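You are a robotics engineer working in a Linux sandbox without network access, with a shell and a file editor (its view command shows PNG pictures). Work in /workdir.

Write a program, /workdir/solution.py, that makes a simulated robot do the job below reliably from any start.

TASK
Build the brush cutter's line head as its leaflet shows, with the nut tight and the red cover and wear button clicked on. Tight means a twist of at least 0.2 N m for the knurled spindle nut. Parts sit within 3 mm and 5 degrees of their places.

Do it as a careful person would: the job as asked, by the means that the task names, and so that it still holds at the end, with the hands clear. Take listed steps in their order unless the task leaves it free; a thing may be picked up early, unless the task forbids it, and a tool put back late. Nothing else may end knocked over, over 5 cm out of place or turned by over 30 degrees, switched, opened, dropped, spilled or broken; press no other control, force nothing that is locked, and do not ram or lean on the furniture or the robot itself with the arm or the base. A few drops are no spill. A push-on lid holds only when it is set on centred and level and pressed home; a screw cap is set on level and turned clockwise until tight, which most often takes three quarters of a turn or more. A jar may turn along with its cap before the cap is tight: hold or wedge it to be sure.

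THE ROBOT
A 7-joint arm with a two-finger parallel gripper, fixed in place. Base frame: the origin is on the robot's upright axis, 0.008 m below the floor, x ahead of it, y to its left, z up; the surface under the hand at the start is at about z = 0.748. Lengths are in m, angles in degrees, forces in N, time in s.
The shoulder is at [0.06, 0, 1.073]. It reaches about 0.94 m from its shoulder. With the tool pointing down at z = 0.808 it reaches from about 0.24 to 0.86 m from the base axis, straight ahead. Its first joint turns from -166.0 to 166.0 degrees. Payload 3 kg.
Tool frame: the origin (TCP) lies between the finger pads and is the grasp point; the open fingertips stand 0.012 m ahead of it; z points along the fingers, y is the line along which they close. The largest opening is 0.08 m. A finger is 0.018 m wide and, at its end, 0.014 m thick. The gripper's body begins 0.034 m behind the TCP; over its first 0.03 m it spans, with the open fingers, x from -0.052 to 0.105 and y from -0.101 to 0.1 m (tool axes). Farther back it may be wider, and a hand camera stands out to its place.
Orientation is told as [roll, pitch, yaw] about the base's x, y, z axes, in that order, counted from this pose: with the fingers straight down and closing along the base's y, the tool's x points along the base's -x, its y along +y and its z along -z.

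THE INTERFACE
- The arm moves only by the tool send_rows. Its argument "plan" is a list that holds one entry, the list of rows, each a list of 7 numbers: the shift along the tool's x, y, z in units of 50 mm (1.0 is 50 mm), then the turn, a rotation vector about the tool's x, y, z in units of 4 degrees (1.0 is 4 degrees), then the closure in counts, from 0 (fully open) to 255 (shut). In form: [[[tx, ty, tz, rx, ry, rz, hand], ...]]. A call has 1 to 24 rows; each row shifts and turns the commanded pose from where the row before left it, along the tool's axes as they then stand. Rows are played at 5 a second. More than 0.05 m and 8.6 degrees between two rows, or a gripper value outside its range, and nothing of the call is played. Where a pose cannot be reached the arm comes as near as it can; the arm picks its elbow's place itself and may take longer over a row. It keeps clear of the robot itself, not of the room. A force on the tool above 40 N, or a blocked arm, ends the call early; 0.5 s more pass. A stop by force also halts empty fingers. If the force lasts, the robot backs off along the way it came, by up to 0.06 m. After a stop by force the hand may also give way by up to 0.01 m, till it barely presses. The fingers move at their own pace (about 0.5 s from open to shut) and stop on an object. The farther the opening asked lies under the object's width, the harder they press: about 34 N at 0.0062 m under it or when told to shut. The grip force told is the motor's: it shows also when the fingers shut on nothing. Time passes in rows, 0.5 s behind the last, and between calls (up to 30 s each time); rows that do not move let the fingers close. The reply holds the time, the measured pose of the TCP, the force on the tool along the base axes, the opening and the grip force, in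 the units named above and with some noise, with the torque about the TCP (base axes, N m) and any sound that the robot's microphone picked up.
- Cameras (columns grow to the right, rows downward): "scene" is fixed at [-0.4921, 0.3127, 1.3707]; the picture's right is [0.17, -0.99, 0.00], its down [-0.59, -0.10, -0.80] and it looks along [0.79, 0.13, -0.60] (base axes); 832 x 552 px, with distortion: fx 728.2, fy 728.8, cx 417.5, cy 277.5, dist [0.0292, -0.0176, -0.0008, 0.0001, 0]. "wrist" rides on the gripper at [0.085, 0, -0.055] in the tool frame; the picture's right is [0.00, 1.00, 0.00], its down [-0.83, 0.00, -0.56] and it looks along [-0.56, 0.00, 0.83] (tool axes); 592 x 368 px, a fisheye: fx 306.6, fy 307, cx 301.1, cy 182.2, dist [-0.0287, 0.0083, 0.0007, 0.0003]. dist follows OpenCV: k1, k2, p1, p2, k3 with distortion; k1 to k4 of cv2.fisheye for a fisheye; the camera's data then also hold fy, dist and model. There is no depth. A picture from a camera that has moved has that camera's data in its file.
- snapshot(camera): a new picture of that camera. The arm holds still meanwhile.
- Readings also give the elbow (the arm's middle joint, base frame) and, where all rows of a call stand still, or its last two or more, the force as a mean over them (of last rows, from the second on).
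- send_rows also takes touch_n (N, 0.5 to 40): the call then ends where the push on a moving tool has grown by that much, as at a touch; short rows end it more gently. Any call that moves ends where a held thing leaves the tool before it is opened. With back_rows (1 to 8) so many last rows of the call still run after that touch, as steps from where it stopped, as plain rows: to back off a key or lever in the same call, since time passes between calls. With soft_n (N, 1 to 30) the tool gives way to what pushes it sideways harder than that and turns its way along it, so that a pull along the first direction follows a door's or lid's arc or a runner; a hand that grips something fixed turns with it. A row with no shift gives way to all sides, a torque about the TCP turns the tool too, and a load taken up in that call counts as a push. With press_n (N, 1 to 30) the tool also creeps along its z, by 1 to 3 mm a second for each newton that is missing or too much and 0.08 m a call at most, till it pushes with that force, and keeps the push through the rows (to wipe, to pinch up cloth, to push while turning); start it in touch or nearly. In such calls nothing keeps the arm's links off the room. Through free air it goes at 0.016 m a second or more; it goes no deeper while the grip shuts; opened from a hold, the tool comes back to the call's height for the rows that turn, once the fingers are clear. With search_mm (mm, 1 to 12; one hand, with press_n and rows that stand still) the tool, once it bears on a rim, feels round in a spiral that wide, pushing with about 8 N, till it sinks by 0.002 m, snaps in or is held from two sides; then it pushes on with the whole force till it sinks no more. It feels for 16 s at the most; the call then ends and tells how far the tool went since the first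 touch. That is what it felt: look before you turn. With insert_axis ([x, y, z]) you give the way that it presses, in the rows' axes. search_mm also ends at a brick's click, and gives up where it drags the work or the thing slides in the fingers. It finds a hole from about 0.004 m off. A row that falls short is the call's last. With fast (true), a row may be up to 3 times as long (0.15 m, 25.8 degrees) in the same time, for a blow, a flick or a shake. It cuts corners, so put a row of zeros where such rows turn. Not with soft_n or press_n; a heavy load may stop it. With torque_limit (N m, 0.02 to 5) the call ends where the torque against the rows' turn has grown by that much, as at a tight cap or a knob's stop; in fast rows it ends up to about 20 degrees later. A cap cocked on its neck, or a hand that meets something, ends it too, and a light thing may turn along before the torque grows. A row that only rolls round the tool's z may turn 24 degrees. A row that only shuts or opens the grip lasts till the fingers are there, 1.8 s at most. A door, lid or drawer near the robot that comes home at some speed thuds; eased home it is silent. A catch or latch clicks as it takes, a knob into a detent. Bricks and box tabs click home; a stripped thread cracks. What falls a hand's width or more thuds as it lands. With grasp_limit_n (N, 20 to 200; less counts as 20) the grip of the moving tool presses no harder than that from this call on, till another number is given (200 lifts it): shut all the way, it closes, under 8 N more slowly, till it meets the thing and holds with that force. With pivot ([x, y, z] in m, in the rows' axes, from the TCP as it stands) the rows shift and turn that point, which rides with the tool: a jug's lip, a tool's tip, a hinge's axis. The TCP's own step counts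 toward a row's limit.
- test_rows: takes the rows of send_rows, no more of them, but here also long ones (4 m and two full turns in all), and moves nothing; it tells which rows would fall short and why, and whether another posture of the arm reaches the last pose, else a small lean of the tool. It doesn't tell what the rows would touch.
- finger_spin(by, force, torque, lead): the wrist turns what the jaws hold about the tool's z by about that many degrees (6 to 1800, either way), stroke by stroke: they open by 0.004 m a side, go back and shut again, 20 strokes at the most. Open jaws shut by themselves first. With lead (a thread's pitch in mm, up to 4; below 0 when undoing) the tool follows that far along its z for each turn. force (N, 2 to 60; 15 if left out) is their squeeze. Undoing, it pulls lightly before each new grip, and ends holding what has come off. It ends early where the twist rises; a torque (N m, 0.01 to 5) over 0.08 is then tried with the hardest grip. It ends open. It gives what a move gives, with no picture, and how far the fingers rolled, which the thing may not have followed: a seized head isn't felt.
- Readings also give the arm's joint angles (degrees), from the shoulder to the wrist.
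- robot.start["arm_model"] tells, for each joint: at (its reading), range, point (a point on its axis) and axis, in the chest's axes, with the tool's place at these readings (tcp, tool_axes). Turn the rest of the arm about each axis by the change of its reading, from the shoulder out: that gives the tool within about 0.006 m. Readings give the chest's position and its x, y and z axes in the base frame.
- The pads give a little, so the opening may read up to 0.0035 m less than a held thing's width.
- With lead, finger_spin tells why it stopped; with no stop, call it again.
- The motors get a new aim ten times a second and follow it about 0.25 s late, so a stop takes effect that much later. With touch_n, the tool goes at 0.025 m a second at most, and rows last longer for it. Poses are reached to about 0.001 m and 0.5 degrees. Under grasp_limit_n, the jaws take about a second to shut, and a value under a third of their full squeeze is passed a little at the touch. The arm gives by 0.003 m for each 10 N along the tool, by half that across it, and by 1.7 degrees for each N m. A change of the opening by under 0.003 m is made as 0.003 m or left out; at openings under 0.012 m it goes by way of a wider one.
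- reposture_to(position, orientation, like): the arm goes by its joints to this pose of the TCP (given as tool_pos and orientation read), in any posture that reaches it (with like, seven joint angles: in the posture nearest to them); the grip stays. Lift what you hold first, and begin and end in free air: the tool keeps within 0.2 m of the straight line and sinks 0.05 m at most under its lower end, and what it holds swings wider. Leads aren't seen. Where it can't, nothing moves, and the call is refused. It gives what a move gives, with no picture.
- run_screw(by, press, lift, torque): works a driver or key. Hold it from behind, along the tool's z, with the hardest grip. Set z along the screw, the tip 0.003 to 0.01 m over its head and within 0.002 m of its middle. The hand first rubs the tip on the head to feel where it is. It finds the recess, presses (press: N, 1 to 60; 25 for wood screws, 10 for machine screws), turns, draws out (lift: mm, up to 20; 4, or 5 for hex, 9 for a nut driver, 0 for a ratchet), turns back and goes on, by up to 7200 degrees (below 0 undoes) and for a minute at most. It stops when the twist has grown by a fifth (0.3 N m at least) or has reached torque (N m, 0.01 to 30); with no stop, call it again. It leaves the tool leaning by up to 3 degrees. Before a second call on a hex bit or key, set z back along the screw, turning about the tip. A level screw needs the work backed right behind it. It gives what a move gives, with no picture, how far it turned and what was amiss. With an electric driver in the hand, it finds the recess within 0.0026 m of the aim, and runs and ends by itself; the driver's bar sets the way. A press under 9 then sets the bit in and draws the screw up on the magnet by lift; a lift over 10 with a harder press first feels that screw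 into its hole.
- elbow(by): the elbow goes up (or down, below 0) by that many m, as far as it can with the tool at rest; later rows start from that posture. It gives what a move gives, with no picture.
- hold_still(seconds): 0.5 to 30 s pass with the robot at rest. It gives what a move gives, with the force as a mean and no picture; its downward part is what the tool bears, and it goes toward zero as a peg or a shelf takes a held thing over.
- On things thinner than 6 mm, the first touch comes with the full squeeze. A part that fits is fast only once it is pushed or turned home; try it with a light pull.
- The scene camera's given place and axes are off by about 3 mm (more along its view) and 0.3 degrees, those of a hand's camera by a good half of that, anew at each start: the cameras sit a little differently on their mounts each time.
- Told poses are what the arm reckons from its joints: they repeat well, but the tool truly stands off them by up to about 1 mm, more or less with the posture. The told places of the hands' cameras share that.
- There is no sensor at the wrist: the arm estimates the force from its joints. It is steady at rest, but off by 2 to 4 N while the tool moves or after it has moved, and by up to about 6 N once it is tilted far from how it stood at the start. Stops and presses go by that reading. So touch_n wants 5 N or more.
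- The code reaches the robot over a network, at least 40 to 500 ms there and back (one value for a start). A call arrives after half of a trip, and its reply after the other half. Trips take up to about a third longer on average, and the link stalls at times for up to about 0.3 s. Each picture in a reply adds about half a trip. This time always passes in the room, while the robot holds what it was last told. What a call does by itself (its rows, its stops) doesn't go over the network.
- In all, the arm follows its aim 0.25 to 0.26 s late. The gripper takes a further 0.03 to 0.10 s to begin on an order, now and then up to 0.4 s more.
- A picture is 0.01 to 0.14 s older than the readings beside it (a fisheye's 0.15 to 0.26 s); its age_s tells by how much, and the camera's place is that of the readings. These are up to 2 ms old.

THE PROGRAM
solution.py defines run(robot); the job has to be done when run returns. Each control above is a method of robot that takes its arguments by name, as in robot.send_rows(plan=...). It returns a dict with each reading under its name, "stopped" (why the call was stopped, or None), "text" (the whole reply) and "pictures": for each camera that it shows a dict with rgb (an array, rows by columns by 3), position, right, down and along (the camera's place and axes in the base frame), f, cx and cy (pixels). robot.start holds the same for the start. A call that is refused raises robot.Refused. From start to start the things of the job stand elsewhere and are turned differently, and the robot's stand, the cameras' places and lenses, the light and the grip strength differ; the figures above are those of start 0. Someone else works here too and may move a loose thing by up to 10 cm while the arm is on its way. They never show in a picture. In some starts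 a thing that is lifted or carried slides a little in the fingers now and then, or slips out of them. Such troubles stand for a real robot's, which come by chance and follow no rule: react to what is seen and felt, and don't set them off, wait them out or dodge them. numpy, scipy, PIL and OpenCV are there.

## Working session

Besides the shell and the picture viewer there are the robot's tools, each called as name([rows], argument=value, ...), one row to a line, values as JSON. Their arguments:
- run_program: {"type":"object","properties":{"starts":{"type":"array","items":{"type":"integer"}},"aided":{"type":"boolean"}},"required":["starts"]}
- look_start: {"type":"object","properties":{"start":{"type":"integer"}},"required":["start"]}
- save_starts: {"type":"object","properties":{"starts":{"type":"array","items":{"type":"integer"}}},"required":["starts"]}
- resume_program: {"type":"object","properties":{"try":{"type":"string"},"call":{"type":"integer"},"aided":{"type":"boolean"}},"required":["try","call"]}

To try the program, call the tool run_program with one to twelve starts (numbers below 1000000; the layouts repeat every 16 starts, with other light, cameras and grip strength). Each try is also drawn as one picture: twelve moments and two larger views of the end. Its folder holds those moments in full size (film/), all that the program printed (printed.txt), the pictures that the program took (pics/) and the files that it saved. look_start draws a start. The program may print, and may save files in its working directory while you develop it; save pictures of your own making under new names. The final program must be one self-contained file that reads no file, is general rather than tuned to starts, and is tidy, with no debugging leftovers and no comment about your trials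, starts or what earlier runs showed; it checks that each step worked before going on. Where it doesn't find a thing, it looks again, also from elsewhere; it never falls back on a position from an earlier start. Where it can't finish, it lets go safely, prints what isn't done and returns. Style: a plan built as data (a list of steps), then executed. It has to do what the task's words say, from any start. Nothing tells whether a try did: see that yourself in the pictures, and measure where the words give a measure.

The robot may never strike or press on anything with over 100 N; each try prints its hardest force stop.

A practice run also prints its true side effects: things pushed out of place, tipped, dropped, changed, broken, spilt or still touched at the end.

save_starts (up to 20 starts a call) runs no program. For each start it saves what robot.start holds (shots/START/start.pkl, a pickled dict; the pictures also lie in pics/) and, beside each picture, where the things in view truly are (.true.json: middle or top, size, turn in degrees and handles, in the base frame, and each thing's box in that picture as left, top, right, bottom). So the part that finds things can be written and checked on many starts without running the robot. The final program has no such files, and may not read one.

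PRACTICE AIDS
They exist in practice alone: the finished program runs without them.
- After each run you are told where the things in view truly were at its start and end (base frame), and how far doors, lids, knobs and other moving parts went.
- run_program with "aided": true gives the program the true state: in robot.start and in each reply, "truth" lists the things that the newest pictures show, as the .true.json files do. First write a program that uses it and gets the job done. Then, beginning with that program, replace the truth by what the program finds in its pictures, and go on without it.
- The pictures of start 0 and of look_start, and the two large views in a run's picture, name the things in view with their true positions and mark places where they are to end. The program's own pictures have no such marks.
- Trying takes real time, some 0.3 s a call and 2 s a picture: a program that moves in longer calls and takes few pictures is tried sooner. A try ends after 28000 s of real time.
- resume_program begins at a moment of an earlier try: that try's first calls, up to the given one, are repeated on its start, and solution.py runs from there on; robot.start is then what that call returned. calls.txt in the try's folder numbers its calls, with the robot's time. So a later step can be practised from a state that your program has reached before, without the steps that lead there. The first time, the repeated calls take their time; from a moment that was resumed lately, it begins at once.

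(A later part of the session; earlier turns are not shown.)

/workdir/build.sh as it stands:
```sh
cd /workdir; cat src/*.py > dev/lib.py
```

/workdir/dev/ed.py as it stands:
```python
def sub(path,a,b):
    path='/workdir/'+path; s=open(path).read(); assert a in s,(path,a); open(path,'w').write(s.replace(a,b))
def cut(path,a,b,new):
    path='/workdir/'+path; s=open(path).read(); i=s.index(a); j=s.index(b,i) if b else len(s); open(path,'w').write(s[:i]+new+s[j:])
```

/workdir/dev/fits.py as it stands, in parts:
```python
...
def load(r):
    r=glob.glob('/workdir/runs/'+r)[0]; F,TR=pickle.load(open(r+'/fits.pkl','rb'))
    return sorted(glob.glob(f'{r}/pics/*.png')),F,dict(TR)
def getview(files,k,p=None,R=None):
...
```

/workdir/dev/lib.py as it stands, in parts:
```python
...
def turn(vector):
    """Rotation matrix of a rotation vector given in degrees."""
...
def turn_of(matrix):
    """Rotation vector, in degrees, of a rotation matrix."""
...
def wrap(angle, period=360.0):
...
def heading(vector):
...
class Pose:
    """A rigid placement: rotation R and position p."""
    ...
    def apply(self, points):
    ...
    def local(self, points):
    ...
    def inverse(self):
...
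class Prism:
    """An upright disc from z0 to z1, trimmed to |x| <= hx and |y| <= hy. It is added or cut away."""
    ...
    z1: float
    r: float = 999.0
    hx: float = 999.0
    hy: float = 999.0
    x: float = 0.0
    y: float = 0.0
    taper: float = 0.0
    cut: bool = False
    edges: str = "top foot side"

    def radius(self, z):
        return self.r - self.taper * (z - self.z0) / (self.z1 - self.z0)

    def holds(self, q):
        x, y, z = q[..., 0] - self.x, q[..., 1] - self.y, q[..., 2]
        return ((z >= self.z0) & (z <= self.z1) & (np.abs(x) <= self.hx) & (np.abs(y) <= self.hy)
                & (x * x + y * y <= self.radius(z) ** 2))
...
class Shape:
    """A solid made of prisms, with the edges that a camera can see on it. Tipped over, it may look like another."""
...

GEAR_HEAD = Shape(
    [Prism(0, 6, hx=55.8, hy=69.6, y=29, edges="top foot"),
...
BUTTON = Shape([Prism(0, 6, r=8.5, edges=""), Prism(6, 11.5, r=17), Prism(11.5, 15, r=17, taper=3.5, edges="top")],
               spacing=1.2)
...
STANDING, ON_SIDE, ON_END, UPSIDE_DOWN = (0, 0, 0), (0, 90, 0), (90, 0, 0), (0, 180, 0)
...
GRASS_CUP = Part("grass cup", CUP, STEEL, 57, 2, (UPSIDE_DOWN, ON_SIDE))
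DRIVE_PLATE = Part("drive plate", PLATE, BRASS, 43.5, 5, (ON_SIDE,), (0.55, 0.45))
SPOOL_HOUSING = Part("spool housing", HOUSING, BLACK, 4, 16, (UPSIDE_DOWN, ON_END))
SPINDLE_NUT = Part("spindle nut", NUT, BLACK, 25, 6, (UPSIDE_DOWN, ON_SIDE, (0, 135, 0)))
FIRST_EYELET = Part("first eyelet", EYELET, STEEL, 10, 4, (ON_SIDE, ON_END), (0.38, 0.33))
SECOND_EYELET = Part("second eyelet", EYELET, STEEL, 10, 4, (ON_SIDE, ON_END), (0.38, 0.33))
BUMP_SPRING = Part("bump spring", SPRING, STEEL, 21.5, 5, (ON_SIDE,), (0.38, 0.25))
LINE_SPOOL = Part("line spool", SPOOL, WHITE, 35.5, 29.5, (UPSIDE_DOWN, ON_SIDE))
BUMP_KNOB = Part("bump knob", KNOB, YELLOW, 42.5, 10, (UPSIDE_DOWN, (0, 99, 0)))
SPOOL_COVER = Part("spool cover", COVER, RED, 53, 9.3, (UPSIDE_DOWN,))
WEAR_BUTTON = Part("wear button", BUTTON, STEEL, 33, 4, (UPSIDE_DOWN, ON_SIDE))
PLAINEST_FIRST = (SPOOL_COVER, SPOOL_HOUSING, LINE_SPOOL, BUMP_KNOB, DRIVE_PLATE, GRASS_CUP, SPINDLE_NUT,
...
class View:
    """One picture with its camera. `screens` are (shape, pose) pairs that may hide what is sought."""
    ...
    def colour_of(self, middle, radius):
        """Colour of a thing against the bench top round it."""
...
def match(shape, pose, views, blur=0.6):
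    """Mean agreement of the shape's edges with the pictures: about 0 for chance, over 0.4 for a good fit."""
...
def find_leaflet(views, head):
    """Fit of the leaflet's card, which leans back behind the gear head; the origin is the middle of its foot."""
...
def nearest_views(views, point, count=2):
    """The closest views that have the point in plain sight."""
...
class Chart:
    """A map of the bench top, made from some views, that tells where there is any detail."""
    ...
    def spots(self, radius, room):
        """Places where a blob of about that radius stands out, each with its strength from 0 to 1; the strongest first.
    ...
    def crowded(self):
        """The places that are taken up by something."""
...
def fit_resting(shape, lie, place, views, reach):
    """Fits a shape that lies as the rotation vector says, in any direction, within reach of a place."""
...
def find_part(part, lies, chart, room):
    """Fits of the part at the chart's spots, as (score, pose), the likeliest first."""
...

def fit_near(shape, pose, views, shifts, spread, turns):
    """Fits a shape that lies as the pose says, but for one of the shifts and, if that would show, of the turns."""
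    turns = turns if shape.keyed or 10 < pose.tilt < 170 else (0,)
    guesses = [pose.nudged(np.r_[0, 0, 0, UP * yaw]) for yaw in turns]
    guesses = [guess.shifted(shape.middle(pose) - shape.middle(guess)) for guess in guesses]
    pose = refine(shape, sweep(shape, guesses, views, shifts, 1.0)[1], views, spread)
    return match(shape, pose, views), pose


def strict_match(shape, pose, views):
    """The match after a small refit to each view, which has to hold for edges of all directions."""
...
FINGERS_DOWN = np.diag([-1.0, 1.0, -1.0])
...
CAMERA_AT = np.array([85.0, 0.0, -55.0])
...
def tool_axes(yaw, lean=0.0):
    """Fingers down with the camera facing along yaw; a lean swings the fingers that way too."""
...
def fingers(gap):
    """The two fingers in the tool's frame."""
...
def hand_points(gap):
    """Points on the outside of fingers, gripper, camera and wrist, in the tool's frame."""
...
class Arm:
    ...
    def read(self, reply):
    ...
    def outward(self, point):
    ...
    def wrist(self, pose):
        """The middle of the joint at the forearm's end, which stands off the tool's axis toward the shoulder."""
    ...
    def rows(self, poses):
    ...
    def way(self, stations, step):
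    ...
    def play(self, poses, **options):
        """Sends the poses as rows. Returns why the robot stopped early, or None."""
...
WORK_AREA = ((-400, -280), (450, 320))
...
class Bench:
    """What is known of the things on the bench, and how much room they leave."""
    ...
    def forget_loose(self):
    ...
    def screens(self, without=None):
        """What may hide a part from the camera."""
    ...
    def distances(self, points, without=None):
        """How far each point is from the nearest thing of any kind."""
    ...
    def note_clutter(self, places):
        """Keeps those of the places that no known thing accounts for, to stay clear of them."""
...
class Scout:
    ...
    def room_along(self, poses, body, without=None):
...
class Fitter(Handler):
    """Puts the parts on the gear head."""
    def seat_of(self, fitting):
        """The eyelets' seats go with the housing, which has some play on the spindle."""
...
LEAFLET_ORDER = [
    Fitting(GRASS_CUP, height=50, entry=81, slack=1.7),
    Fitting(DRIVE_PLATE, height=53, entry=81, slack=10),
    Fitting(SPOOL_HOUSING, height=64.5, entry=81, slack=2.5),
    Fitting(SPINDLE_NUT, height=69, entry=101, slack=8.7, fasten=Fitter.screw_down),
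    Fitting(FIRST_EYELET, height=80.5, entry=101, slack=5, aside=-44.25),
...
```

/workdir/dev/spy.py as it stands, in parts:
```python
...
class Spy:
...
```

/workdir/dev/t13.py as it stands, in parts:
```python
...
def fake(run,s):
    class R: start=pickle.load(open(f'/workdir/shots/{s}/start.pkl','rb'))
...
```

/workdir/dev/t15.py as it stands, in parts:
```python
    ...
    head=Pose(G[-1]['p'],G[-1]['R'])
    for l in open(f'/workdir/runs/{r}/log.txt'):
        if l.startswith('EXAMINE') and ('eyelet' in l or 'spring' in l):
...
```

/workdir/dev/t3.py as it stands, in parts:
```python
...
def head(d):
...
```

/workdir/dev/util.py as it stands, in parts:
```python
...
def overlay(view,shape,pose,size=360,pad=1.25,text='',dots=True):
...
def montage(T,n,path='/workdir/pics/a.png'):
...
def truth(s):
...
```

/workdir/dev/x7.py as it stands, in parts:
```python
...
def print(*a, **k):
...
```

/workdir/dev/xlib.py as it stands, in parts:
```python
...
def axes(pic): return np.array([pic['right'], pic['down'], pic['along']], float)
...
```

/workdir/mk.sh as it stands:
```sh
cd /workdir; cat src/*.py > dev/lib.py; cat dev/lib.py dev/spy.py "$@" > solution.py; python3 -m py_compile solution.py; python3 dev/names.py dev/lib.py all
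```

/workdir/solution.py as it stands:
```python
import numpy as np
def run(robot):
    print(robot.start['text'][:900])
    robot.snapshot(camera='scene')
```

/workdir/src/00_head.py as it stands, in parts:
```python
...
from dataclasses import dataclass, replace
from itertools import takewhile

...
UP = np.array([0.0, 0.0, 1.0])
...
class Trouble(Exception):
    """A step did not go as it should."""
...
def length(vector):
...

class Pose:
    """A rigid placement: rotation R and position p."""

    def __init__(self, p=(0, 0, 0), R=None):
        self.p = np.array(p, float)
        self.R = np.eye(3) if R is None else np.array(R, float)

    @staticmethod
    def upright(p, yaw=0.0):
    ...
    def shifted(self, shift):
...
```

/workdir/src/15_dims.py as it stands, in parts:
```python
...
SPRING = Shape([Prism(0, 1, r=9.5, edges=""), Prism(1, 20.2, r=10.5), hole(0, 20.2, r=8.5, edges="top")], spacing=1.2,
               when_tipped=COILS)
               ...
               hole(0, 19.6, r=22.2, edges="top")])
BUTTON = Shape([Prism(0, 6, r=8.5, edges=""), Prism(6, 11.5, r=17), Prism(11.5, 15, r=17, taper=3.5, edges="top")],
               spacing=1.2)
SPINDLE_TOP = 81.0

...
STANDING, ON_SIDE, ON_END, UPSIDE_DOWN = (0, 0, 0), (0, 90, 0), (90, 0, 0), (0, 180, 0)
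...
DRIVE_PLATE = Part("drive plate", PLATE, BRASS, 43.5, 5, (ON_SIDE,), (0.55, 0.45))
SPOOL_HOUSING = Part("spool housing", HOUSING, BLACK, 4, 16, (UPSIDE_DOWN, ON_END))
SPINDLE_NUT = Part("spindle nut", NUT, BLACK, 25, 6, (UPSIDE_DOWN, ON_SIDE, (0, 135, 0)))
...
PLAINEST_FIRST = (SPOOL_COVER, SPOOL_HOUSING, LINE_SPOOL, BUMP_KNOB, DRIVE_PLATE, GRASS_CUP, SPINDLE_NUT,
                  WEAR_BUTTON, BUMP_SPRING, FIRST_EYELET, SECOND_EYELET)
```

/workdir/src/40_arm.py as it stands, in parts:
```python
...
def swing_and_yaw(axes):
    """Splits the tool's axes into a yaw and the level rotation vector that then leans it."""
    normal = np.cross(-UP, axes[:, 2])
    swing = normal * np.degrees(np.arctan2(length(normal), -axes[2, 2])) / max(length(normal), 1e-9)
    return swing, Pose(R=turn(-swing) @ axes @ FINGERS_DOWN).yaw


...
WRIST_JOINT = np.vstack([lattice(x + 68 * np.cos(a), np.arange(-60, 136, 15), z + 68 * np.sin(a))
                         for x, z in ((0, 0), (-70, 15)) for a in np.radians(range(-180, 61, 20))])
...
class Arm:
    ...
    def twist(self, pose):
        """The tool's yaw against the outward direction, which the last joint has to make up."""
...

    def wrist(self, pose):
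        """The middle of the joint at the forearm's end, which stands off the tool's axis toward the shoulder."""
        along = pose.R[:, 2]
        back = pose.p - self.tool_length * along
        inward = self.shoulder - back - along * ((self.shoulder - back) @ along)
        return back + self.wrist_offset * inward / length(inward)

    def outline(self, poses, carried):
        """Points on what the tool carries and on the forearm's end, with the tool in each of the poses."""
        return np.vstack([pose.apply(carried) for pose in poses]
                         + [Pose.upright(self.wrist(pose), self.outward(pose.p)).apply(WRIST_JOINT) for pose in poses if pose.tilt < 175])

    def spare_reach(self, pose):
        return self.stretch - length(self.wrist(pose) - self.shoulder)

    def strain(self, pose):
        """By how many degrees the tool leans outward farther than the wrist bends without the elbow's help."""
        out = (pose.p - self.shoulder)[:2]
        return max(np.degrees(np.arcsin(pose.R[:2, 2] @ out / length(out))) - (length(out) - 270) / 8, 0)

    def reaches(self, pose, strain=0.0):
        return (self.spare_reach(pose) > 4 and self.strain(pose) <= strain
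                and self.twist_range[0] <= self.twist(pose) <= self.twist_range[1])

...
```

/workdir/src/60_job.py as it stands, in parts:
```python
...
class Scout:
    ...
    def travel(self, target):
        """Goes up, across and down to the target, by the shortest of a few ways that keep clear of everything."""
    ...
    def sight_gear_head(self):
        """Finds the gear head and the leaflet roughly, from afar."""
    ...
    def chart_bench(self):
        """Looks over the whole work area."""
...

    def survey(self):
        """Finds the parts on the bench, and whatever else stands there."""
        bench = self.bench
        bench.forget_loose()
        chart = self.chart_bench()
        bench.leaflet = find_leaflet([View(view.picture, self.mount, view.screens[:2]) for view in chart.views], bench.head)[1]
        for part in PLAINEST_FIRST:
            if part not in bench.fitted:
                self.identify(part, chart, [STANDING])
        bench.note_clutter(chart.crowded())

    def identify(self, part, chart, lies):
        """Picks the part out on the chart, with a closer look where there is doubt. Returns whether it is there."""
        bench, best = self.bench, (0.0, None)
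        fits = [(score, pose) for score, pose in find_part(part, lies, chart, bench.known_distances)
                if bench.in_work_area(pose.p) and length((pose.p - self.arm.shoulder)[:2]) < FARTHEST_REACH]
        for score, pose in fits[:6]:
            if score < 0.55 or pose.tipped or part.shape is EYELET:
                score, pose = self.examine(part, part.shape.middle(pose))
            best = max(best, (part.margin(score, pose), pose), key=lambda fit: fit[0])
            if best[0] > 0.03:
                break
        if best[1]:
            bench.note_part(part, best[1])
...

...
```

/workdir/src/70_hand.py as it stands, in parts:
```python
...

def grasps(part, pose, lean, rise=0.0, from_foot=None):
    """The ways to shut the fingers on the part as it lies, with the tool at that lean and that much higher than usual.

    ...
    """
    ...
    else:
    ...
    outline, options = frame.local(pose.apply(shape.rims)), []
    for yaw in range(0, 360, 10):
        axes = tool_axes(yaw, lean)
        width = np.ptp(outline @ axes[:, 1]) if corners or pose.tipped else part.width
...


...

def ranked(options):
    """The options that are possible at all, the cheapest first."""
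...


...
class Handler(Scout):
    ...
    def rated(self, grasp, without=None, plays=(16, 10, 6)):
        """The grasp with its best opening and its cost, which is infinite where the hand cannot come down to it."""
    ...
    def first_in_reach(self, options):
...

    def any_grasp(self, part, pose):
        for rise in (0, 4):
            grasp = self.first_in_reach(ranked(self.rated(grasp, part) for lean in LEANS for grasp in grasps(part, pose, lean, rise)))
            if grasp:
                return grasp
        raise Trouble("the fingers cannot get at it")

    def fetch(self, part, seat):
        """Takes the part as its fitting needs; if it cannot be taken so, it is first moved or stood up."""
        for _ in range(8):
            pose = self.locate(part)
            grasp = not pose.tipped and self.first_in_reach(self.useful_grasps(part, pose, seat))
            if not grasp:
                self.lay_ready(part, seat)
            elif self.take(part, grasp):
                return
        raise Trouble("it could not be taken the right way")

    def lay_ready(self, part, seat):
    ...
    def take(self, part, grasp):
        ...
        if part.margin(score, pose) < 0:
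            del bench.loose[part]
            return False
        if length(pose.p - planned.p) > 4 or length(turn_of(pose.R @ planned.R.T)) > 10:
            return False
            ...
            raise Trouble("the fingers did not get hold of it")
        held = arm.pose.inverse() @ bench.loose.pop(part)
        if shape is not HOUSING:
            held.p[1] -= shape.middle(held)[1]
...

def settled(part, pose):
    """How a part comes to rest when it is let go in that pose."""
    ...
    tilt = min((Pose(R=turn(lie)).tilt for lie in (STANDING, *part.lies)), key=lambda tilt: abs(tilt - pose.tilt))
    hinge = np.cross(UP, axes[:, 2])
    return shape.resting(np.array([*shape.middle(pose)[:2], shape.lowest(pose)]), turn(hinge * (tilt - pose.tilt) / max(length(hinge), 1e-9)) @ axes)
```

View /workdir/pics/a.png

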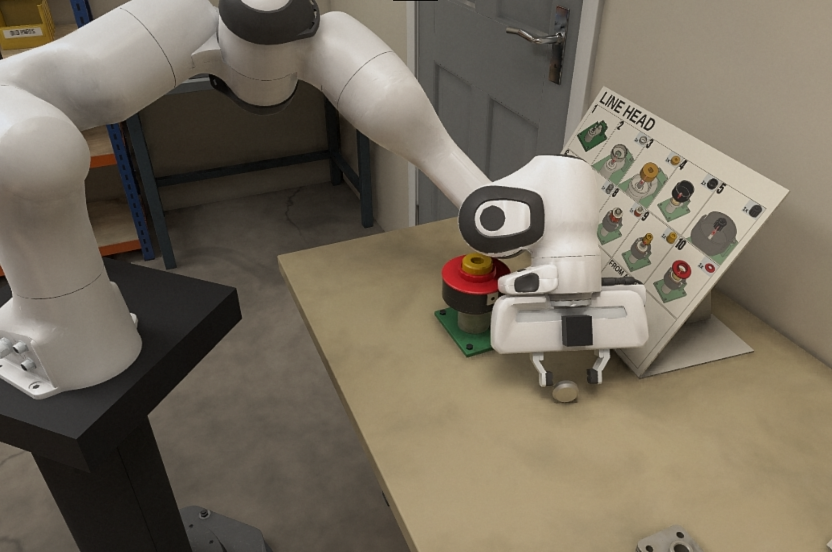

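```bash
cd /workdir/dev && cat > t23.py <<'E'
from t13 import *
f=fake('030_start101',5); b=f.bench; m=f.robot.start['arm_model']; print({k:np.array(v).round(3).tolist() for k,v in m.items() if k in('at','range')})
def fk(q):
    T=Pose(); out=[]
    for a0,p,ax,a in zip(m['at'],m['point'],m['axis'],q):
        p=1000*np.array(p); out.append((T.apply(p)+1000*np.array(f.robot.start['chest position']),T.R@ax)); T=T@Pose(p,turn(np.array(ax)*(a-a0)))@Pose(-p)
    return out,T.apply(1000*np.array(m['tcp']))+1000*np.array(f.robot.start['chest position'])
if __name__=='__main__':
    J,tcp=fk([68.4, 72.8, -57.2, 95.5, 34.8, 40.4, 76.0]); print(tcp)
    for p,a in J: print(p,a,b.head.local(p))
    t=Pose((716.8,160,773.8),Rotation.from_euler('xyz',[1.2,-32.8,-67.3],degrees=True).as_matrix()@FINGERS_DOWN)
    w=f.arm.wrist(t); print('est',w,b.head.local(w)); back=t.p-f.arm.tool_length*t.R[:,2]; print(np.cross(t.R[:,2],(w-back)/f.arm.wrist_offset))
    b.fitted={x.part:f.seat_of(x) for x in LEAFLET_ORDER[:10]}
    print(f.room_along([t],hand_points(49)))
    for s in range(-135,136,15): print(s,b.head.local(J[5][0]+s*J[5][1]),b.distances((J[5][0]+s*J[5][1])[None]))
E
python3 t23.py
```

```text
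{'at': [44.86, -15.63, 0.49, 141.77, 0.17, 53.84, 45.28], 'range': [[-164.0, 164.0], [-99.0, 99.0], [-164.0, 164.0], [6.0, 174.0], [-164.0, 164.0], [-33.0, 179.0], [-209.0, 119.0]]}
[716.98 161.26 774.19]
[  60.     0.2 1072.9] [0. 0. 1.] [-163.42 -536.05  334.92]
[  60.     0.2 1072.9] [-0.93  0.37  0.  ] [-163.42 -536.05  334.92]
[ 171.1   280.86 1166.27] [0.35 0.89 0.3 ] [-289.51 -261.79  428.28]
[ 240.41  267.62 1123.61] [-0.41  0.43 -0.8 ] [-232.04 -220.85  385.62]
[584.2  245.22 935.06] [ 0.8  -0.24 -0.54] [ 21.72  12.16 197.06]
[584.2  245.22 935.06] [-0.09  0.85 -0.52] [ 21.72  12.16 197.06]
[694.03 210.23 858.31] [ 0.23 -0.49 -0.84] [122.92  67.36 120.31]
est [592.41 219.58 951.38] [ 45.93   0.38 213.38]
[-0.42  0.73 -0.54]
21.412918643807416
-135 [113.24 -58.02 267.22] [171.05]
-120 [103.07 -50.22 259.42] [158.6]
-105 [ 92.91 -42.42 251.63] [146.61]
-90 [ 82.74 -34.62 243.83] [135.19]
-75 [ 72.57 -26.83 236.04] [122.76]
-60 [ 62.4  -19.03 228.24] [110.8]
-45 [ 52.23 -11.23 220.44] [99.58]
-30 [ 42.06  -3.43 212.65] [89.32]
-15 [ 31.89   4.37 204.85] [80.17]
0 [ 21.72  12.16 197.06] [72.05]
15 [ 11.55  19.96 189.26] [64.26]
30 [  1.38  27.76 181.46] [56.53]
45 [ -8.79  35.56 173.67] [50.04]
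60 [-18.95  43.36 165.87] [46.57]
75 [-29.12  51.15 158.08] [44.37]
90 [-39.29  58.95 150.28] [41.32]
105 [-49.46  66.75 142.48] [43.26]
120 [-59.63  74.55 134.69] [49.7]
135 [-69.8   82.35 126.89] [59.24]
```

```bash
cd /workdir/dev && rm -rf ../runs/031*; python3 - <<'E'
from ed import *
cut('src/40_arm.py','    def wrist(self, pose):','    def strain(self, pose):','''    def wrist(self, pose):
        """The joint at the forearm's end, which stands off the tool's axis toward the shoulder and turns about its own y."""
        along = pose.R[:, 2]
        back = pose.p - self.tool_length * along
        axis = unit(np.cross(along, self.shoulder - back))
        forward = unit(np.cross(axis, UP))
        return Pose(back + self.wrist_offset * np.cross(axis, along), np.c_[forward, axis, np.cross(forward, axis)])

    def outline(self, poses, carried):
        """Points on what the tool carries and on the forearm's end, which sinks as the elbow follows a sideways lean."""
        wrists = [self.wrist(pose) for pose in poses if pose.tilt < 175]
        return np.vstack([pose.apply(carried) for pose in poses] + [wrist.apply(WRIST_JOINT) - 0.5 * wrist.tilt * UP for wrist in wrists])

    def spare_reach(self, pose):
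        return self.stretch - length(self.wrist(pose).p - self.shoulder)

''')
sub('src/00_head.py','''class Pose:''','''def unit(vector):
    return vector / max(length(vector), 1e-9)


class Pose:''')
sub('src/40_arm.py','swing = normal * np.degrees(np.arctan2(length(normal), -axes[2, 2])) / max(length(normal), 1e-9)','swing = unit(normal) * np.degrees(np.arctan2(length(normal), -axes[2, 2]))')
sub('src/70_hand.py','''    hinge = np.cross(UP, axes[:, 2])
''','''    hinge = unit(np.cross(UP, axes[:, 2]))
''')
sub('src/70_hand.py','turn(hinge * (tilt - pose.tilt) / max(length(hinge), 1e-9))','turn(hinge * (tilt - pose.tilt))')
E
sh ../build.sh; sed -i 's/w=f.arm.wrist(t);/w=f.arm.wrist(t).p;/' t23.py; python3 t23.py | sed -n 10,12p
cat > t24.py <<'E'
from fits import *
import re
FULL=Shape([replace(p,edges='top foot side') for p in BUTTON.prisms],spacing=1.2)
T=[]
for r in sorted(glob.glob('/workdir/runs/0[23]*')):
    if not glob.glob(r+'/fits.pkl'): continue
    files,F,TR=load(r.split('/')[-1]); h=[x for x in F if x['shape']=='GEAR_HEAD'][-1]; head=Pose(h['p'],h['R'])
    cams={k:(p,R) for f in F for k,p,R in f['views']}
    for l in open(r+'/log.txt'):
        m=re.match(r'EXAMINE wear button (\d+) \[(.*?)\]',l)
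        if not m: continue
        k=int(m[1]); pt=np.array(m[2].split(),float); pt[2]=0; place=head.apply(pt); V=[getview(files,j,*cams[j]) for j in (k-1,k)]
        t=[t for t in TR[k] if t['name']=='wear button' and length(np.array(t['centre'])*1000-place)<30]
        out=[]
        for S,lie in ((BUTTON,STANDING),(BUTTON,UPSIDE_DOWN),(FULL,UPSIDE_DOWN),(BUTTON,ON_SIDE),(FULL,ON_SIDE)):
            pose=fit_resting(S,lie,place,V,10); out.append(strict_match(S,pose,V))
        print(r[-12:],k,t and t[0]['tilt'],np.array(out))
E
python3 t24.py
```

```text
est [592.41 219.58 951.38] [ 45.93   0.38 213.38]
[-0.42  0.73 -0.54]
-30.66181729748064
/020_start13 17 0 [0.8  0.8  0.55 0.25 0.2 ]
s/021_start1 17 0 [0.74 0.73 0.5  0.2  0.21]
s/021_start1 84 0 [0.79 0.79 0.53 0.21 0.2 ]
s/021_start1 165 0 [0.77 0.8  0.54 0.21 0.23]
s/021_start1 184 0 [0.77 0.8  0.54 0.23 0.21]
/021_start10 17 0 [0.62 0.64 0.43 0.2  0.19]
/021_start15 17 0 [0.74 0.72 0.49 0.24 0.21]
025_start100 17 0 [0.74 0.69 0.49 0.23 0.26]
030_start100 17 0 [0.73 0.69 0.48 0.23 0.25]
030_start101 17 0 [0.66 0.69 0.47 0.19 0.18]
030_start101 90 [] [0.2  0.23 0.19 0.33 0.07]
030_start101 92 [] [ 0.2   0.19  0.13 -0.09 -0.11]
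030_start101 94 [] [0.17 0.13 0.17 0.22 0.16]
030_start101 96 90 [0.17 0.18 0.19 0.58 0.52]
030_start102 17 0 [0.71 0.68 0.45 0.23 0.21]
030_start104 17 0 [0.73 0.75 0.5  0.24 0.25]
030_start104 128 90 [0.21 0.25 0.19 0.59 0.54]
030_start105 17 0 [0.64 0.62 0.42 0.16 0.22]
```

```bash
cd /workdir/dev && cat > t25.py <<'E'
from fits import *
from multiprocessing import Pool
P={'CUP':GRASS_CUP,'PLATE':DRIVE_PLATE,'HOUSING':SPOOL_HOUSING,'NUT':SPINDLE_NUT,'SPOOL':LINE_SPOOL,'KNOB':BUMP_KNOB,'COVER':SPOOL_COVER,'BUTTON':WEAR_BUTTON}
FULL={k:Shape([replace(p,edges='top foot side' if not p.cut else 'top foot') for p in v.shape.prisms],spacing=v.shape.spacing,keyed=v.shape.keyed) for k,v in P.items()}
def one(r):
    files,F,TR=load(r.split('/')[-1]); h=[x for x in F if x['shape']=='GEAR_HEAD'][-1]; R=[]
    for name,part in P.items():
        f=next((f for f in F if f['shape']==name and f['who']=='fit_near' and len(f['views'])==1 and f['score']>.45),None)
        if not f: continue
        V=[getview(files,*f['views'][0])]; place=np.array([*f['p'][:2],h['p'][2]]); out=[]
        for S,lie in [(part.shape,STANDING),(FULL[name],STANDING)]+[(S,l) for l in part.lies for S in (part.shape,FULL[name])]:
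            out.append(strict_match(S,fit_resting(S,lie,place,V,10),V))
        R.append((name,out))
    return R
R=sum(Pool(2).map(one,sorted(glob.glob('/workdir/runs/030*')+glob.glob('/workdir/runs/021*'))),[])
for name in P:
    A=np.array([o for n,o in R if n==name]); print(name,P[name].lies,len(A),'mean',A.mean(0),'worst gap',(A[:,:1]-A[:,2:]).min(0))
E
time python3 t25.py
```

```text
CUP ((0, 180, 0), (0, 90, 0)) 16 mean [0.74 0.7  0.62 0.52 0.2  0.19] worst gap [0.07 0.17 0.49 0.47]
PLATE ((0, 90, 0),) 16 mean [1.02 0.99 0.36 0.27] worst gap [0.6  0.67]
HOUSING ((0, 180, 0), (90, 0, 0)) 16 mean [0.71 0.72 0.7  0.71 0.15 0.16] worst gap [-0.06 -0.06  0.41  0.29]
NUT ((0, 180, 0), (0, 90, 0), (0, 135, 0)) 16 mean [0.82 0.82 0.64 0.64 0.61 0.61 0.71 0.71] worst gap [0.13 0.13 0.12 0.12 0.02 0.02]
SPOOL ((0, 180, 0), (0, 90, 0)) 16 mean [0.72 0.71 0.37 0.44 0.2  0.22] worst gap [0.28 0.2  0.46 0.44]
KNOB ((0, 180, 0), (0, 99, 0)) 16 mean [0.73 0.75 0.32 0.37 0.32 0.36] worst gap [0.34 0.3  0.35 0.28]
COVER ((0, 180, 0),) 16 mean [0.83 0.77 0.41 0.33] worst gap [0.34 0.36]
BUTTON ((0, 180, 0), (0, 90, 0)) 16 mean [0.74 0.74 0.73 0.5  0.4  0.33] worst gap [-0.07  0.16  0.24  0.3 ]
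real	0m32.964s
user	1m3.432s
sys	0m0.424s
```

```bash
cd /workdir/dev && python3 - <<'E'
from ed import *
cut('src/15_dims.py','BUTTON = Shape(','SPINDLE_TOP','''BUTTON_CAP = [Prism(6, 11.5, r=17), Prism(11.5, 15, r=17, taper=3.5, edges="top")]
BUTTON = Shape([Prism(0, 6, r=8.5, edges=""), *BUTTON_CAP], spacing=1.2,
               when_tipped=Shape([Prism(0, 6, r=8.5), *BUTTON_CAP], spacing=1.2))
''')
sub('src/15_dims.py','(UPSIDE_DOWN, ON_END))','(ON_END,))')
E
sh ../build.sh; cat > t26.py <<'E'
from fits import *
T=[]
for r in ('030_start100','030_start103','030_start106'):
    files,F,TR=load(r); b=Bench(); h=[x for x in F if x['shape']=='GEAR_HEAD'][-1]; l=[x for x in F if x['shape']=='LEAFLET'][-1]
    b.head=Pose(h['p'],h['R']); b.leaflet=Pose(l['p'],l['R']); cams={k:(p,R) for f in F for k,p,R in f['views']}
    V=[getview(files,k,*cams[k]) for k in range(10,16)]
    for v in V:
        tool=v.told@Pose(CAMERA_AT,np.array([[0,1,0],[-.828,0,-.56],[-.56,0,.828]]).T).inverse(); v.screens=[(fingers(80),tool)]+b.screens()
    ch=Chart(V,b.head,*WORK_AREA)
    for part in PLAINEST_FIRST[:8]: b.loose[part]=find_part(part,[STANDING],ch,b.known_distances)[0][1]
    c=next(np.array(t['centre'])*1000 for k in range(10,16) for t in TR[k] if t['name']=='bump spring')
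    for i,(p,s) in enumerate(ch.spots(SPRING.radius,b.known_distances)):
        if length((p-c)[:2])<20:
            W=nearest_views(V,p+10*UP); pose=fit_resting(SPRING,STANDING,p,W,.9*SPRING.radius+2)
            print(r,i,p-c,s,[v.picture['k'] for v in W],match(SPRING,pose,W),pose.p-c,[v.colour_of(pose.apply(12*UP),10.5) for v in W])
            T+=[overlay(v,SPRING,pose,size=250,pad=4) for v in W]
montage(T,6)
E
python3 t26.py
```

```text
030_start100 1 [ -1.67  -3.5  -11.1 ] 0.90130883 [12, 11] 0.48421797156333923 [ -1.05  -1.25 -11.1 ] [array([-0.32, -0.17, -0.04], dtype=float32), array([-0.22, -0.15, -0.04], dtype=float32)]
030_start103 1 [ 0.79  1.13 -9.4 ] 1.0 [15, 11] 0.5382028222084045 [-0.11  0.8  -9.4 ] [array([-0.47, -0.13, -0.03], dtype=float32), array([-0.25, -0.11, -0.03], dtype=float32)]
030_start106 1 [ -0.8    3.36 -10.4 ] 0.8946566 [15, 10] 0.45056208968162537 [  0.71   0.98 -10.4 ] [array([-0.18, -0.2 , -0.05], dtype=float32), array([-0.15, -0.16, -0.04], dtype=float32)]
```

View /workdir/pics/a.png

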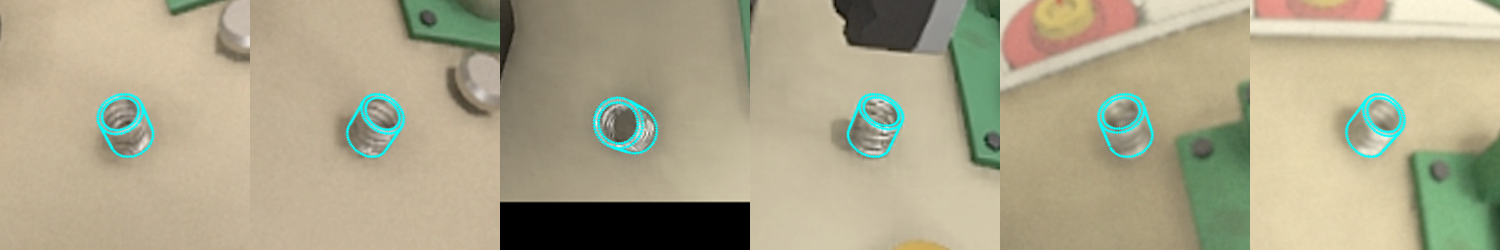

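```bash
cd /workdir/dev && python3 - <<'E'
from ed import *
cut('src/60_job.py','    def survey(self):','    def identify(self','''    def survey(self):
        """Finds the parts on the bench, with a second round if one is missing, and whatever else stands there."""
        bench = self.bench
        bench.forget_loose()
        for _ in range(2):
            chart = self.chart_bench()
            bench.leaflet = find_leaflet([View(view.picture, self.mount, view.screens[:2]) for view in chart.views], bench.head)[1]
            found = [self.identify(part, chart, [STANDING]) for part in PLAINEST_FIRST if part not in bench.fitted | bench.loose]
            if all(found):
                break
        bench.note_clutter(chart.crowded())

''')
sub('src/70_hand.py','''        held = arm.pose.inverse() @ bench.loose.pop(part)
''','''        del bench.loose[part]
        held = arm.pose.inverse() @ (squared(pose, arm.pose) if grasp.askew and not pose.tipped else pose)
''')
sub('src/70_hand.py','''def ranked(options):''','''def squared(pose, tool):
    """The pose of a standing part with flat sides once the pads have turned it parallel to themselves."""
    return Pose(pose.p, turn(UP * wrap(heading(tool.R[:, 1]) - pose.yaw, 90)) @ pose.R)


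def ranked(options):''')
s=open('/workdir/src/70_hand.py').read(); i=s.index('def settled(part, pose):'); f=s[i:].rstrip()+'\n\n\n'; s=s[:i]; s=s.replace('def ranked(options):',f+'def ranked(options):'); open('/workdir/src/70_hand.py','w').write(s)
E
cat > x11.py <<'E'
def run(robot):
    f=Fitter(Spy(robot)); a=f.arm; f.sight_gear_head(); b=f.bench
    print(b.head.p,b.head.yaw,a.stretch,a.tool_length,a.wrist_offset)
    out=a.outward(b.head.apply((300,-230,0))); d=turn(UP*out)[:,0]
    def at(r): return Pose([*(a.shoulder+r*d)[:2],b.level+110],tool_axes(out+180,-34))
    f.travel(at(800))
    for spare in (12,6,4,3,2,1,0,-1,-2,-4,10):
        r=min(np.arange(800,1000,.1),key=lambda r:abs(a.spare_reach(at(r))-spare))
        t=f.robot.test_rows(plan=[a.rows(a.way([at(r)],45))])['text']
        a.play(a.way([at(r)],20)+[at(r)]*2)
        print(spare,round(r,1),t,a.pose.p-at(r).p,turn_of(a.pose.R@at(r).R.T),round(a.spare_reach(a.pose),1),a.reply['joint angles'],a.force,a.reply['stopped'])
E
sh ../mk.sh dev/x11.py
```

```text
unused local seat in press_home
```

run_program(starts=[110], aided=true)

```text
start 110: the program ran to its end; ended at 29 s after 24 calls; force stops 0; side effects: none; picture: runs/032_start110/film.png
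truly, at the start (base frame, m): grass cup middle [0.313, 0.611, 0.756], turned 76.0 degrees; drive plate middle [0.067, 0.78, 0.756], turned 105.0 degrees; spool housing middle [0.061, 0.635, 0.768], turned -175.0 degrees; line eyelet middle [0.044, 0.547, 0.759], turned -53.0 degrees; line eyelet middle [0.405, 0.723, 0.759], turned -50.0 degrees; bump spring middle [0.184, 0.536, 0.76], turned 98.0 degrees; wound line spool middle [0.41, 0.647, 0.769], turned -77.0 degrees; bump knob middle [0.399, 0.506, 0.764], turned 24.0 degrees; knurled spindle nut middle [0.151, 0.746, 0.761], turned 114.0 degrees; spool cover middle [0.562, 0.668, 0.76], turned 40.0 degrees; wear button middle [0.384, 0.84, 0.757], turned -176.0 degrees
truly, at the end (base frame, m): drive plate middle [0.067, 0.78, 0.756], turned 105.0 degrees; spool housing middle [0.061, 0.635, 0.768], turned -175.0 degrees; line eyelet middle [0.405, 0.723, 0.759], turned -50.0 degrees; bump spring middle [0.184, 0.536, 0.76], turned 98.0 degrees; wound line spool middle [0.41, 0.647, 0.769], turned -77.0 degrees; knurled spindle nut middle [0.151, 0.746, 0.761], turned 114.0 degrees; spool cover middle [0.562, 0.668, 0.76], turned 40.0 degrees; wear button middle [0.384, 0.84, 0.757], turned -176.0 degrees; base gasket middle [0.682, 0.622, 0.766], turned 5.0 degrees; copper head gasket middle [0.772, 0.629, 0.765], turned 5.0 degrees; cylinder head middle [0.687, 0.753, 0.764], turned 5.0 degrees; cylinder barrel middle [0.792, 0.758, 0.774], turned 5.0 degrees; yellow nut driver middle [0.954, 0.613, 0.765], turned 5.0 degrees; fresh spark plug middle [1.092, 0.765, 0.777], turned 5.0 degrees; head washer middle [1.111, 0.636, 0.766], turned 5.0 degrees; long head nut middle [1.106, 0.696, 0.758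], turned 5.0 degrees
[247.64 719.64 745.  ] 4.042443720332339 719.4148120331338 206.99796000000003 87.99058676258049
12 889.6 every row is in reach [-0.63  0.49 -0.6 ] [-0.2   0.08  0.29] 11.7 [48.9, 72.2, -6.6, 47.0, 9.9, 27.4, -184.4] [1.36 0.58 1.11] None
6 895.7 every row is in reach [-0.01  0.64 -0.8 ] [-0.2   0.08  0.29] 5.1 [48.4, 75.9, -6.7, 40.0, 9.5, 30.6, -183.7] [ 1.11 -0.44 -0.45] None
4 897.7 every row is in reach [-0.41  0.11 -0.5 ] [-0.2   0.08  0.29] 3.8 [48.3, 77.0, -6.7, 38.0, 9.3, 31.5, -183.5] [ 1.32 -0.25  0.33] None
3 898.7 every row is in reach [-0.62  0.3  -0.5 ] [-0.2   0.08  0.29] 2.8 [48.2, 77.8, -6.8, 36.6, 9.2, 32.1, -183.3] [ 1.35 -0.43  0.61] None
2 899.7 every row is in reach [-0.32  0.29 -0.5 ] [-0.2   0.08  0.29] 1.6 [48.0, 79.4, -6.8, 33.6, 9.1, 33.5, -183.1] [ 0.19 -0.54  2.38] None
1 900.7 every row is in reach [-0.72  0.48 -0.4 ] [-0.2   0.08  0.29] 0.8 [47.8, 80.8, -6.8, 31.0, 8.9, 34.7, -182.8] [ 1.59 -0.17  1.74] None
0 901.7 every row is in reach [-1.22  0.66 -0.4 ] [-0.13  0.01  0.29] 0.2 [47.6, 82.5, -6.8, 27.9, 8.5, 36.0, -182.4] [ 1.1  -0.65  1.27] None
-1 902.7 every row is in reach [-1.62 -0.55 -0.5 ] [-0.2   0.08  0.29] 0.2 [47.2, 84.1, -6.4, 24.8, 7.9, 37.4, -182.1] [ 1.43 -0.42  1.83] None
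-2 903.8 every row is in reach [-2.29 -1.33 -0.1 ] [-0.2   0.08  0.29] 0.1 [47.2, 84.1, -6.4, 24.9, 7.9, 37.4, -182.1] [ 0.98 -1.08  2.04] None
-4 905.8 every row is in reach [-3.7  -2.76 -0.2 ] [-0.2   0.08  0.29] 0.1 [47.2, 84.1, -6.4, 24.9, 7.9, 37.4, -182.1] [ 0.96 -1.09  2.04] None
10 891.6 every row is in reach [-2.34 -1.04 -0.2 ] [-0.2   0.08  0.29] 12.0 [48.9, 72.0, -6.6, 47.4, 9.9, 27.2, -184.4] [1.8  0.68 1.54] None
```

```bash
cd /workdir/dev && rm -rf ../runs/032* && python3 - <<'E'
from ed import *
sub('src/40_arm.py','return (self.spare_reach(pose) > 4 and','return (self.spare_reach(pose) > 0.5 and')
cut('src/70_hand.py','    def any_grasp(self, part, pose):','    def fetch(self','''    def any_grasp(self, part, pose):
        for options in ((grasp for lean in LEANS for grasp in grasps(part, pose, lean)),
                        (grasp for lean in LEANS for grasp in grasps(part, pose, lean, rise=4)),
                        self.stretched_grasps(part, pose)):
            grasp = self.first_in_reach(ranked(self.rated(grasp, part) for grasp in options))
            if grasp:
                return grasp
        raise Trouble("the fingers cannot get at it")

    def stretched_grasps(self, part, pose):
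        """Grasps at the arm's full stretch, in which only the pads' front edges get at the part."""
        for lean in range(-30, -44, -2):
            for grasp in grasps(part, pose, lean, rise=max(1.5 - part.tips, -2.5), yaw_step=4):
                back = -unit(grasp.tool.R[:, 2] * (1, 1, 0))
                tools = (grasp.tool.shifted(short * back) for short in np.arange(0, 13 + grasp.width / 5, 0.5))
                yield from (replace(grasp, tool=tool) for tool in islice(filter(self.arm.reaches, tools), 1))

''')
sub('src/70_hand.py','def grasps(part, pose, lean, rise=0.0, from_foot=None):','def grasps(part, pose, lean, rise=0.0, from_foot=None, yaw_step=10):')
sub('src/70_hand.py','    for yaw in range(0, 360, 10):\n        axes = tool_axes(yaw, lean)','    for yaw in range(0, 360, yaw_step):\n        axes = tool_axes(yaw, lean)')
sub('src/00_head.py','import takewhile','import islice, takewhile')
E
sh ../build.sh; cat > t27.py <<'E'
from t13 import *
N={'grass cup':[GRASS_CUP],'drive plate':[DRIVE_PLATE],'spool housing':[SPOOL_HOUSING],'line eyelet':[FIRST_EYELET,SECOND_EYELET],'bump spring':[BUMP_SPRING],'wound line spool':[LINE_SPOOL],'bump knob':[BUMP_KNOB],'knurled spindle nut':[SPINDLE_NUT],'spool cover':[SPOOL_COVER],'wear button':[WEAR_BUTTON]}
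for s in (30,110,126,158,222): print(s,[t['centre'] for t in truth(s) if t['name']=='wear button'])
s=110
f=fake('021_start14',s); b=f.bench; W=Pose.upright((0,0,0),45); b.head=W@b.head; b.leaflet=W@b.leaflet
dz=749.5-b.level; b.head=b.head.shifted(dz*UP); b.leaflet=b.leaflet.shifted(dz*UP); print(b.head.p,b.head.yaw)
for t in truth(s):
    if t['name'] in N: b.loose[next(p for p in N[t['name']] if p not in b.loose)]=Pose.upright([*(1000*np.array(t['centre'][:2])),b.level])
pose=b.loose[WEAR_BUTTON]; t0=time.time(); G=list(f.stretched_grasps(WEAR_BUTTON,pose)); print(time.time()-t0)
for g in G:
    r=f.rated(g,WEAR_BUTTON); H=hand_points(49); P=f.arm.outline([g.tool],H); d=b.distances(P,WEAR_BUTTON); n=len(H); i=d[:n].argmin(); j=n+d[n:].argmin()
    print(g.lean,'tw %.0f short %.1f cost %.0f'%(f.arm.twist(g.tool),length((g.tool.p-pose.p)[:2]),r.cost),'hand',round(d[i],1),H[i],b.head.local(P[i]),'knuckle',round(d[j],1),b.head.local(P[j]))
E
python3 t27.py
```

```text
30 [[0.384, 0.84, 0.757]]
110 [[0.384, 0.84, 0.757]]
126 [[0.384, 0.84, 0.754]]
158 [[0.384, 0.84, 0.755]]
222 [[0.384, 0.84, 0.755]]
[262.46 709.59 749.5 ] 4.5707331742302015
2.101154327392578
-32 tw 179 short 19.5 cost 92 hand 2.7 [-19.   -87.93 -50.  ] [ 25.12 104.09  48.78] knuckle 5.0 [ 3.36 -6.8  85.35]
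-32 tw 183 short 19.5 cost inf hand 1.8 [-19.   -94.97 -50.  ] [20.01 99.41 48.78] knuckle 7.7 [ 5.98 -6.43 88.07]
-34 tw 167 short 19.0 cost inf hand 18.1 [-19.   -73.86 -50.  ] [ 34.69 117.33  47.31] knuckle 1.1 [-2.77 -8.69 66.89]
-34 tw 171 short 18.0 cost inf hand 14.3 [-19.   -73.86 -50.  ] [ 35.71 111.4   47.31] knuckle 1.2 [-0.94 -9.1  69.89]
-34 tw 175 short 17.0 cost inf hand 9.4 [-19.  -80.9 -50. ] [ 31.01 109.18  47.31] knuckle 0.8 [ 0.95 -8.73 73.85]
-34 tw 179 short 17.0 cost inf hand 3.4 [-19.   -87.93 -50.  ] [ 25.74 105.34  47.31] knuckle 1.0 [ 2.65 -8.57 78.76]
-34 tw 183 short 17.0 cost inf hand 0.3 [-19.   -94.97 -50.  ] [ 20.55 100.7   47.31] knuckle 1.9 [ 4.84 -7.88 81.77]
-34 tw 187 short 17.5 cost inf hand 0.3 [ -19. -102.  -50.] [15.36 94.77 47.31] knuckle 5.0 [ 7.52 -7.22 84.76]
-34 tw 191 short 18.5 cost inf hand -5.1 [ -16. -102.  -35.] [19.91 96.28 36.55] knuckle 9.4 [10.89 -6.72 88.44]
-36 tw 163 short 18.0 cost inf hand 17.8 [-52. -16. -46.] [60.83 66.98 23.15] knuckle 0.0 [-1.3   7.94 71.85]
-36 tw 167 short 16.5 cost inf hand 17.0 [-19.   -73.86 -70.  ] [ 28.27 109.27  61.96] knuckle -0.9 [ 1.75  6.84 74.11]
-36 tw 171 short 15.5 cost inf hand 15.7 [-19.   -73.86 -50.  ] [ 36.53 112.6   45.78] knuckle -0.4 [ 4.38  6.23 77.41]
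-36 tw 175 short 15.0 cost inf hand 10.3 [-19.  -80.9 -50. ] [ 31.5  110.    45.78] knuckle 1.7 [ 6.83  5.94 81.77]
-36 tw 179 short 14.5 cost 100 hand 4.8 [-19.   -87.93 -50.  ] [ 26.39 106.64  45.78] knuckle 2.4 [  2.05 -10.15  72.  ]
-36 tw 183 short 14.5 cost inf hand 0.0 [-19.   -94.97 -50.  ] [ 21.1  102.04  45.78] knuckle 1.8 [ 3.74 -9.08 75.32]
-36 tw 187 short 15.0 cost inf hand -1.2 [ -19. -102.  -50.] [15.82 96.14 45.78] knuckle 0.1 [-7.11 -1.02 80.47]
-36 tw 191 short 16.0 cost inf hand -4.0 [ -16. -102.  -35.] [20.37 98.04 35.41] knuckle 4.4 [ 9.11 -7.23 82.8 ]
-38 tw 159 short 18.0 cost inf hand 14.8 [-52. -16. -46.] [57.15 71.91 20.73] knuckle -5.9 [-17.41  -7.93  43.33]
-38 tw 163 short 16.0 cost inf hand 15.9 [-52. -16. -46.] [62.06 68.32 20.73] knuckle -5.0 [-15.46  -8.8   45.05]
-38 tw 167 short 14.5 cost inf hand 15.4 [-19.   -73.86 -70.  ] [ 28.55 109.62  59.96] knuckle -3.2 [ 2.46  4.12 66.24]
-38 tw 171 short 13.5 cost inf hand 14.0 [-19.   -73.86 -70.  ] [ 30.11 103.29  59.96] knuckle -2.0 [ 4.65  3.75 69.67]
-38 tw 175 short 13.0 cost inf hand 11.3 [-19.  -80.9 -50. ] [ 32.01 110.86  44.2 ] knuckle -0.4 [ 6.6   3.78 74.35]
-38 tw 179 short 12.5 cost inf hand 5.8 [-19.   -87.93 -50.  ] [ 26.84 107.54  44.2 ] knuckle 1.9 [ 8.85  4.49 80.24]
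-38 tw 183 short 12.5 cost inf hand 1.0 [-19.   -94.97 -50.  ] [ 21.49 102.96  44.2 ] knuckle 2.8 [  2.48 -10.48  68.73]
-38 tw 187 short 13.0 cost inf hand -2.8 [ -19. -102.  -50.] [16.14 97.1  44.2 ] knuckle 1.0 [-8.76 -1.98 74.47]
-38 tw 191 short 14.0 cost inf hand -2.8 [ -19. -102.  -50.] [17.79 88.14 44.2 ] knuckle -0.2 [-5.59 -0.54 80.18]
-40 tw 155 short 18.5 cost inf hand 9.2 [-52. -16. -85.] [34.12 60.92 48.17] knuckle -8.6 [ -4.53 -13.04  41.37]
-40 tw 159 short 16.0 cost inf hand 12.5 [-52. -16. -46.] [58.52 73.22 18.29] knuckle -9.0 [ -1.65 -15.24  40.99]
-40 tw 163 short 14.0 cost inf hand 14.3 [-52. -16. -46.] [63.34 69.71 18.29] knuckle -8.4 [  0.12 -16.48  41.63]
-40 tw 167 short 12.5 cost inf hand 14.1 [-19.   -73.86 -70.  ] [ 28.87 110.03  57.89] knuckle -7.7 [-12.68 -11.82  39.68]
-40 tw 171 short 11.5 cost inf hand 12.3 [-19.   -73.86 -70.  ] [ 30.41 103.72  57.89] knuckle -5.9 [-12.66 -10.94  44.08]
-40 tw 175 short 11.0 cost inf hand 10.9 [-19.  -80.9 -70. ] [ 26.01 100.71  57.89] knuckle -1.2 [ 6.59  1.75 66.71]
-40 tw 179 short 11.0 cost inf hand 6.4 [-19.   -87.93 -50.  ] [ 27.09 108.04  42.56] knuckle 0.4 [ 8.03  2.42 73.14]
-40 tw 183 short 11.0 cost inf hand 1.5 [-19.   -94.97 -50.  ] [ 21.71 103.48  42.56] knuckle 2.8 [10.13  3.61 77.17]
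-40 tw 187 short 11.5 cost inf hand -4.4 [ -19. -102.  -50.] [16.32 97.63 42.56] knuckle 2.5 [  2.41 -10.18  66.25]
-40 tw 191 short 12.0 cost inf hand -4.4 [ -19. -102.  -50.] [18.06 89.16 42.56] knuckle -0.4 [-7.55 -0.75 74.81]
-42 tw 155 short 16.5 cost inf hand 8.3 [-52. -16. -46.] [55.01 78.09 15.83] knuckle -9.0 [ -1.48 -15.96  34.09]
-42 tw 159 short 14.0 cost inf hand 10.6 [-52. -16. -46.] [59.96 74.58 15.83] knuckle -9.0 [-12.8    4.75  40.96]
-42 tw 163 short 12.5 cost inf hand 12.9 [-52. -16. -46.] [64.34 70.8  15.83] knuckle -7.4 [-10.46   3.39  42.63]
-42 tw 167 short 11.0 cost inf hand 12.5 [-19.   -73.86 -70.  ] [ 28.93 110.1   55.74] knuckle -6.4 [-10.9  -15.13  31.18]
-42 tw 171 short 10.0 cost inf hand 10.5 [-19.   -73.86 -70.  ] [ 30.46 103.79  55.74] knuckle -6.9 [-11.63 -13.89  35.7 ]
-42 tw 175 short 10.0 cost inf hand 8.8 [-19.  -80.9 -70. ] [ 25.8  100.36  55.74] knuckle -7.1 [-12.97 -12.38  42.1 ]
-42 tw 179 short 9.5 cost inf hand 7.0 [-19.   -87.93 -50.  ] [ 27.37 108.59  40.88] knuckle -0.6 [ 7.33  0.57 65.88]
-42 tw 183 short 9.5 cost inf hand 2.1 [-19.   -94.97 -50.  ] [ 21.94 104.05  40.88] knuckle 1.1 [ 8.85  2.24 70.35]
-42 tw 187 short 10.0 cost inf hand -3.8 [ -19. -102.  -50.] [16.52 98.21 40.88] knuckle 3.0 [  0.44 -10.95  59.98]
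-42 tw 191 short 10.5 cost inf hand -6.1 [ -19. -102.  -50.] [18.21 89.76 40.88] knuckle 0.9 [ 2.79 -8.47 65.89]
```

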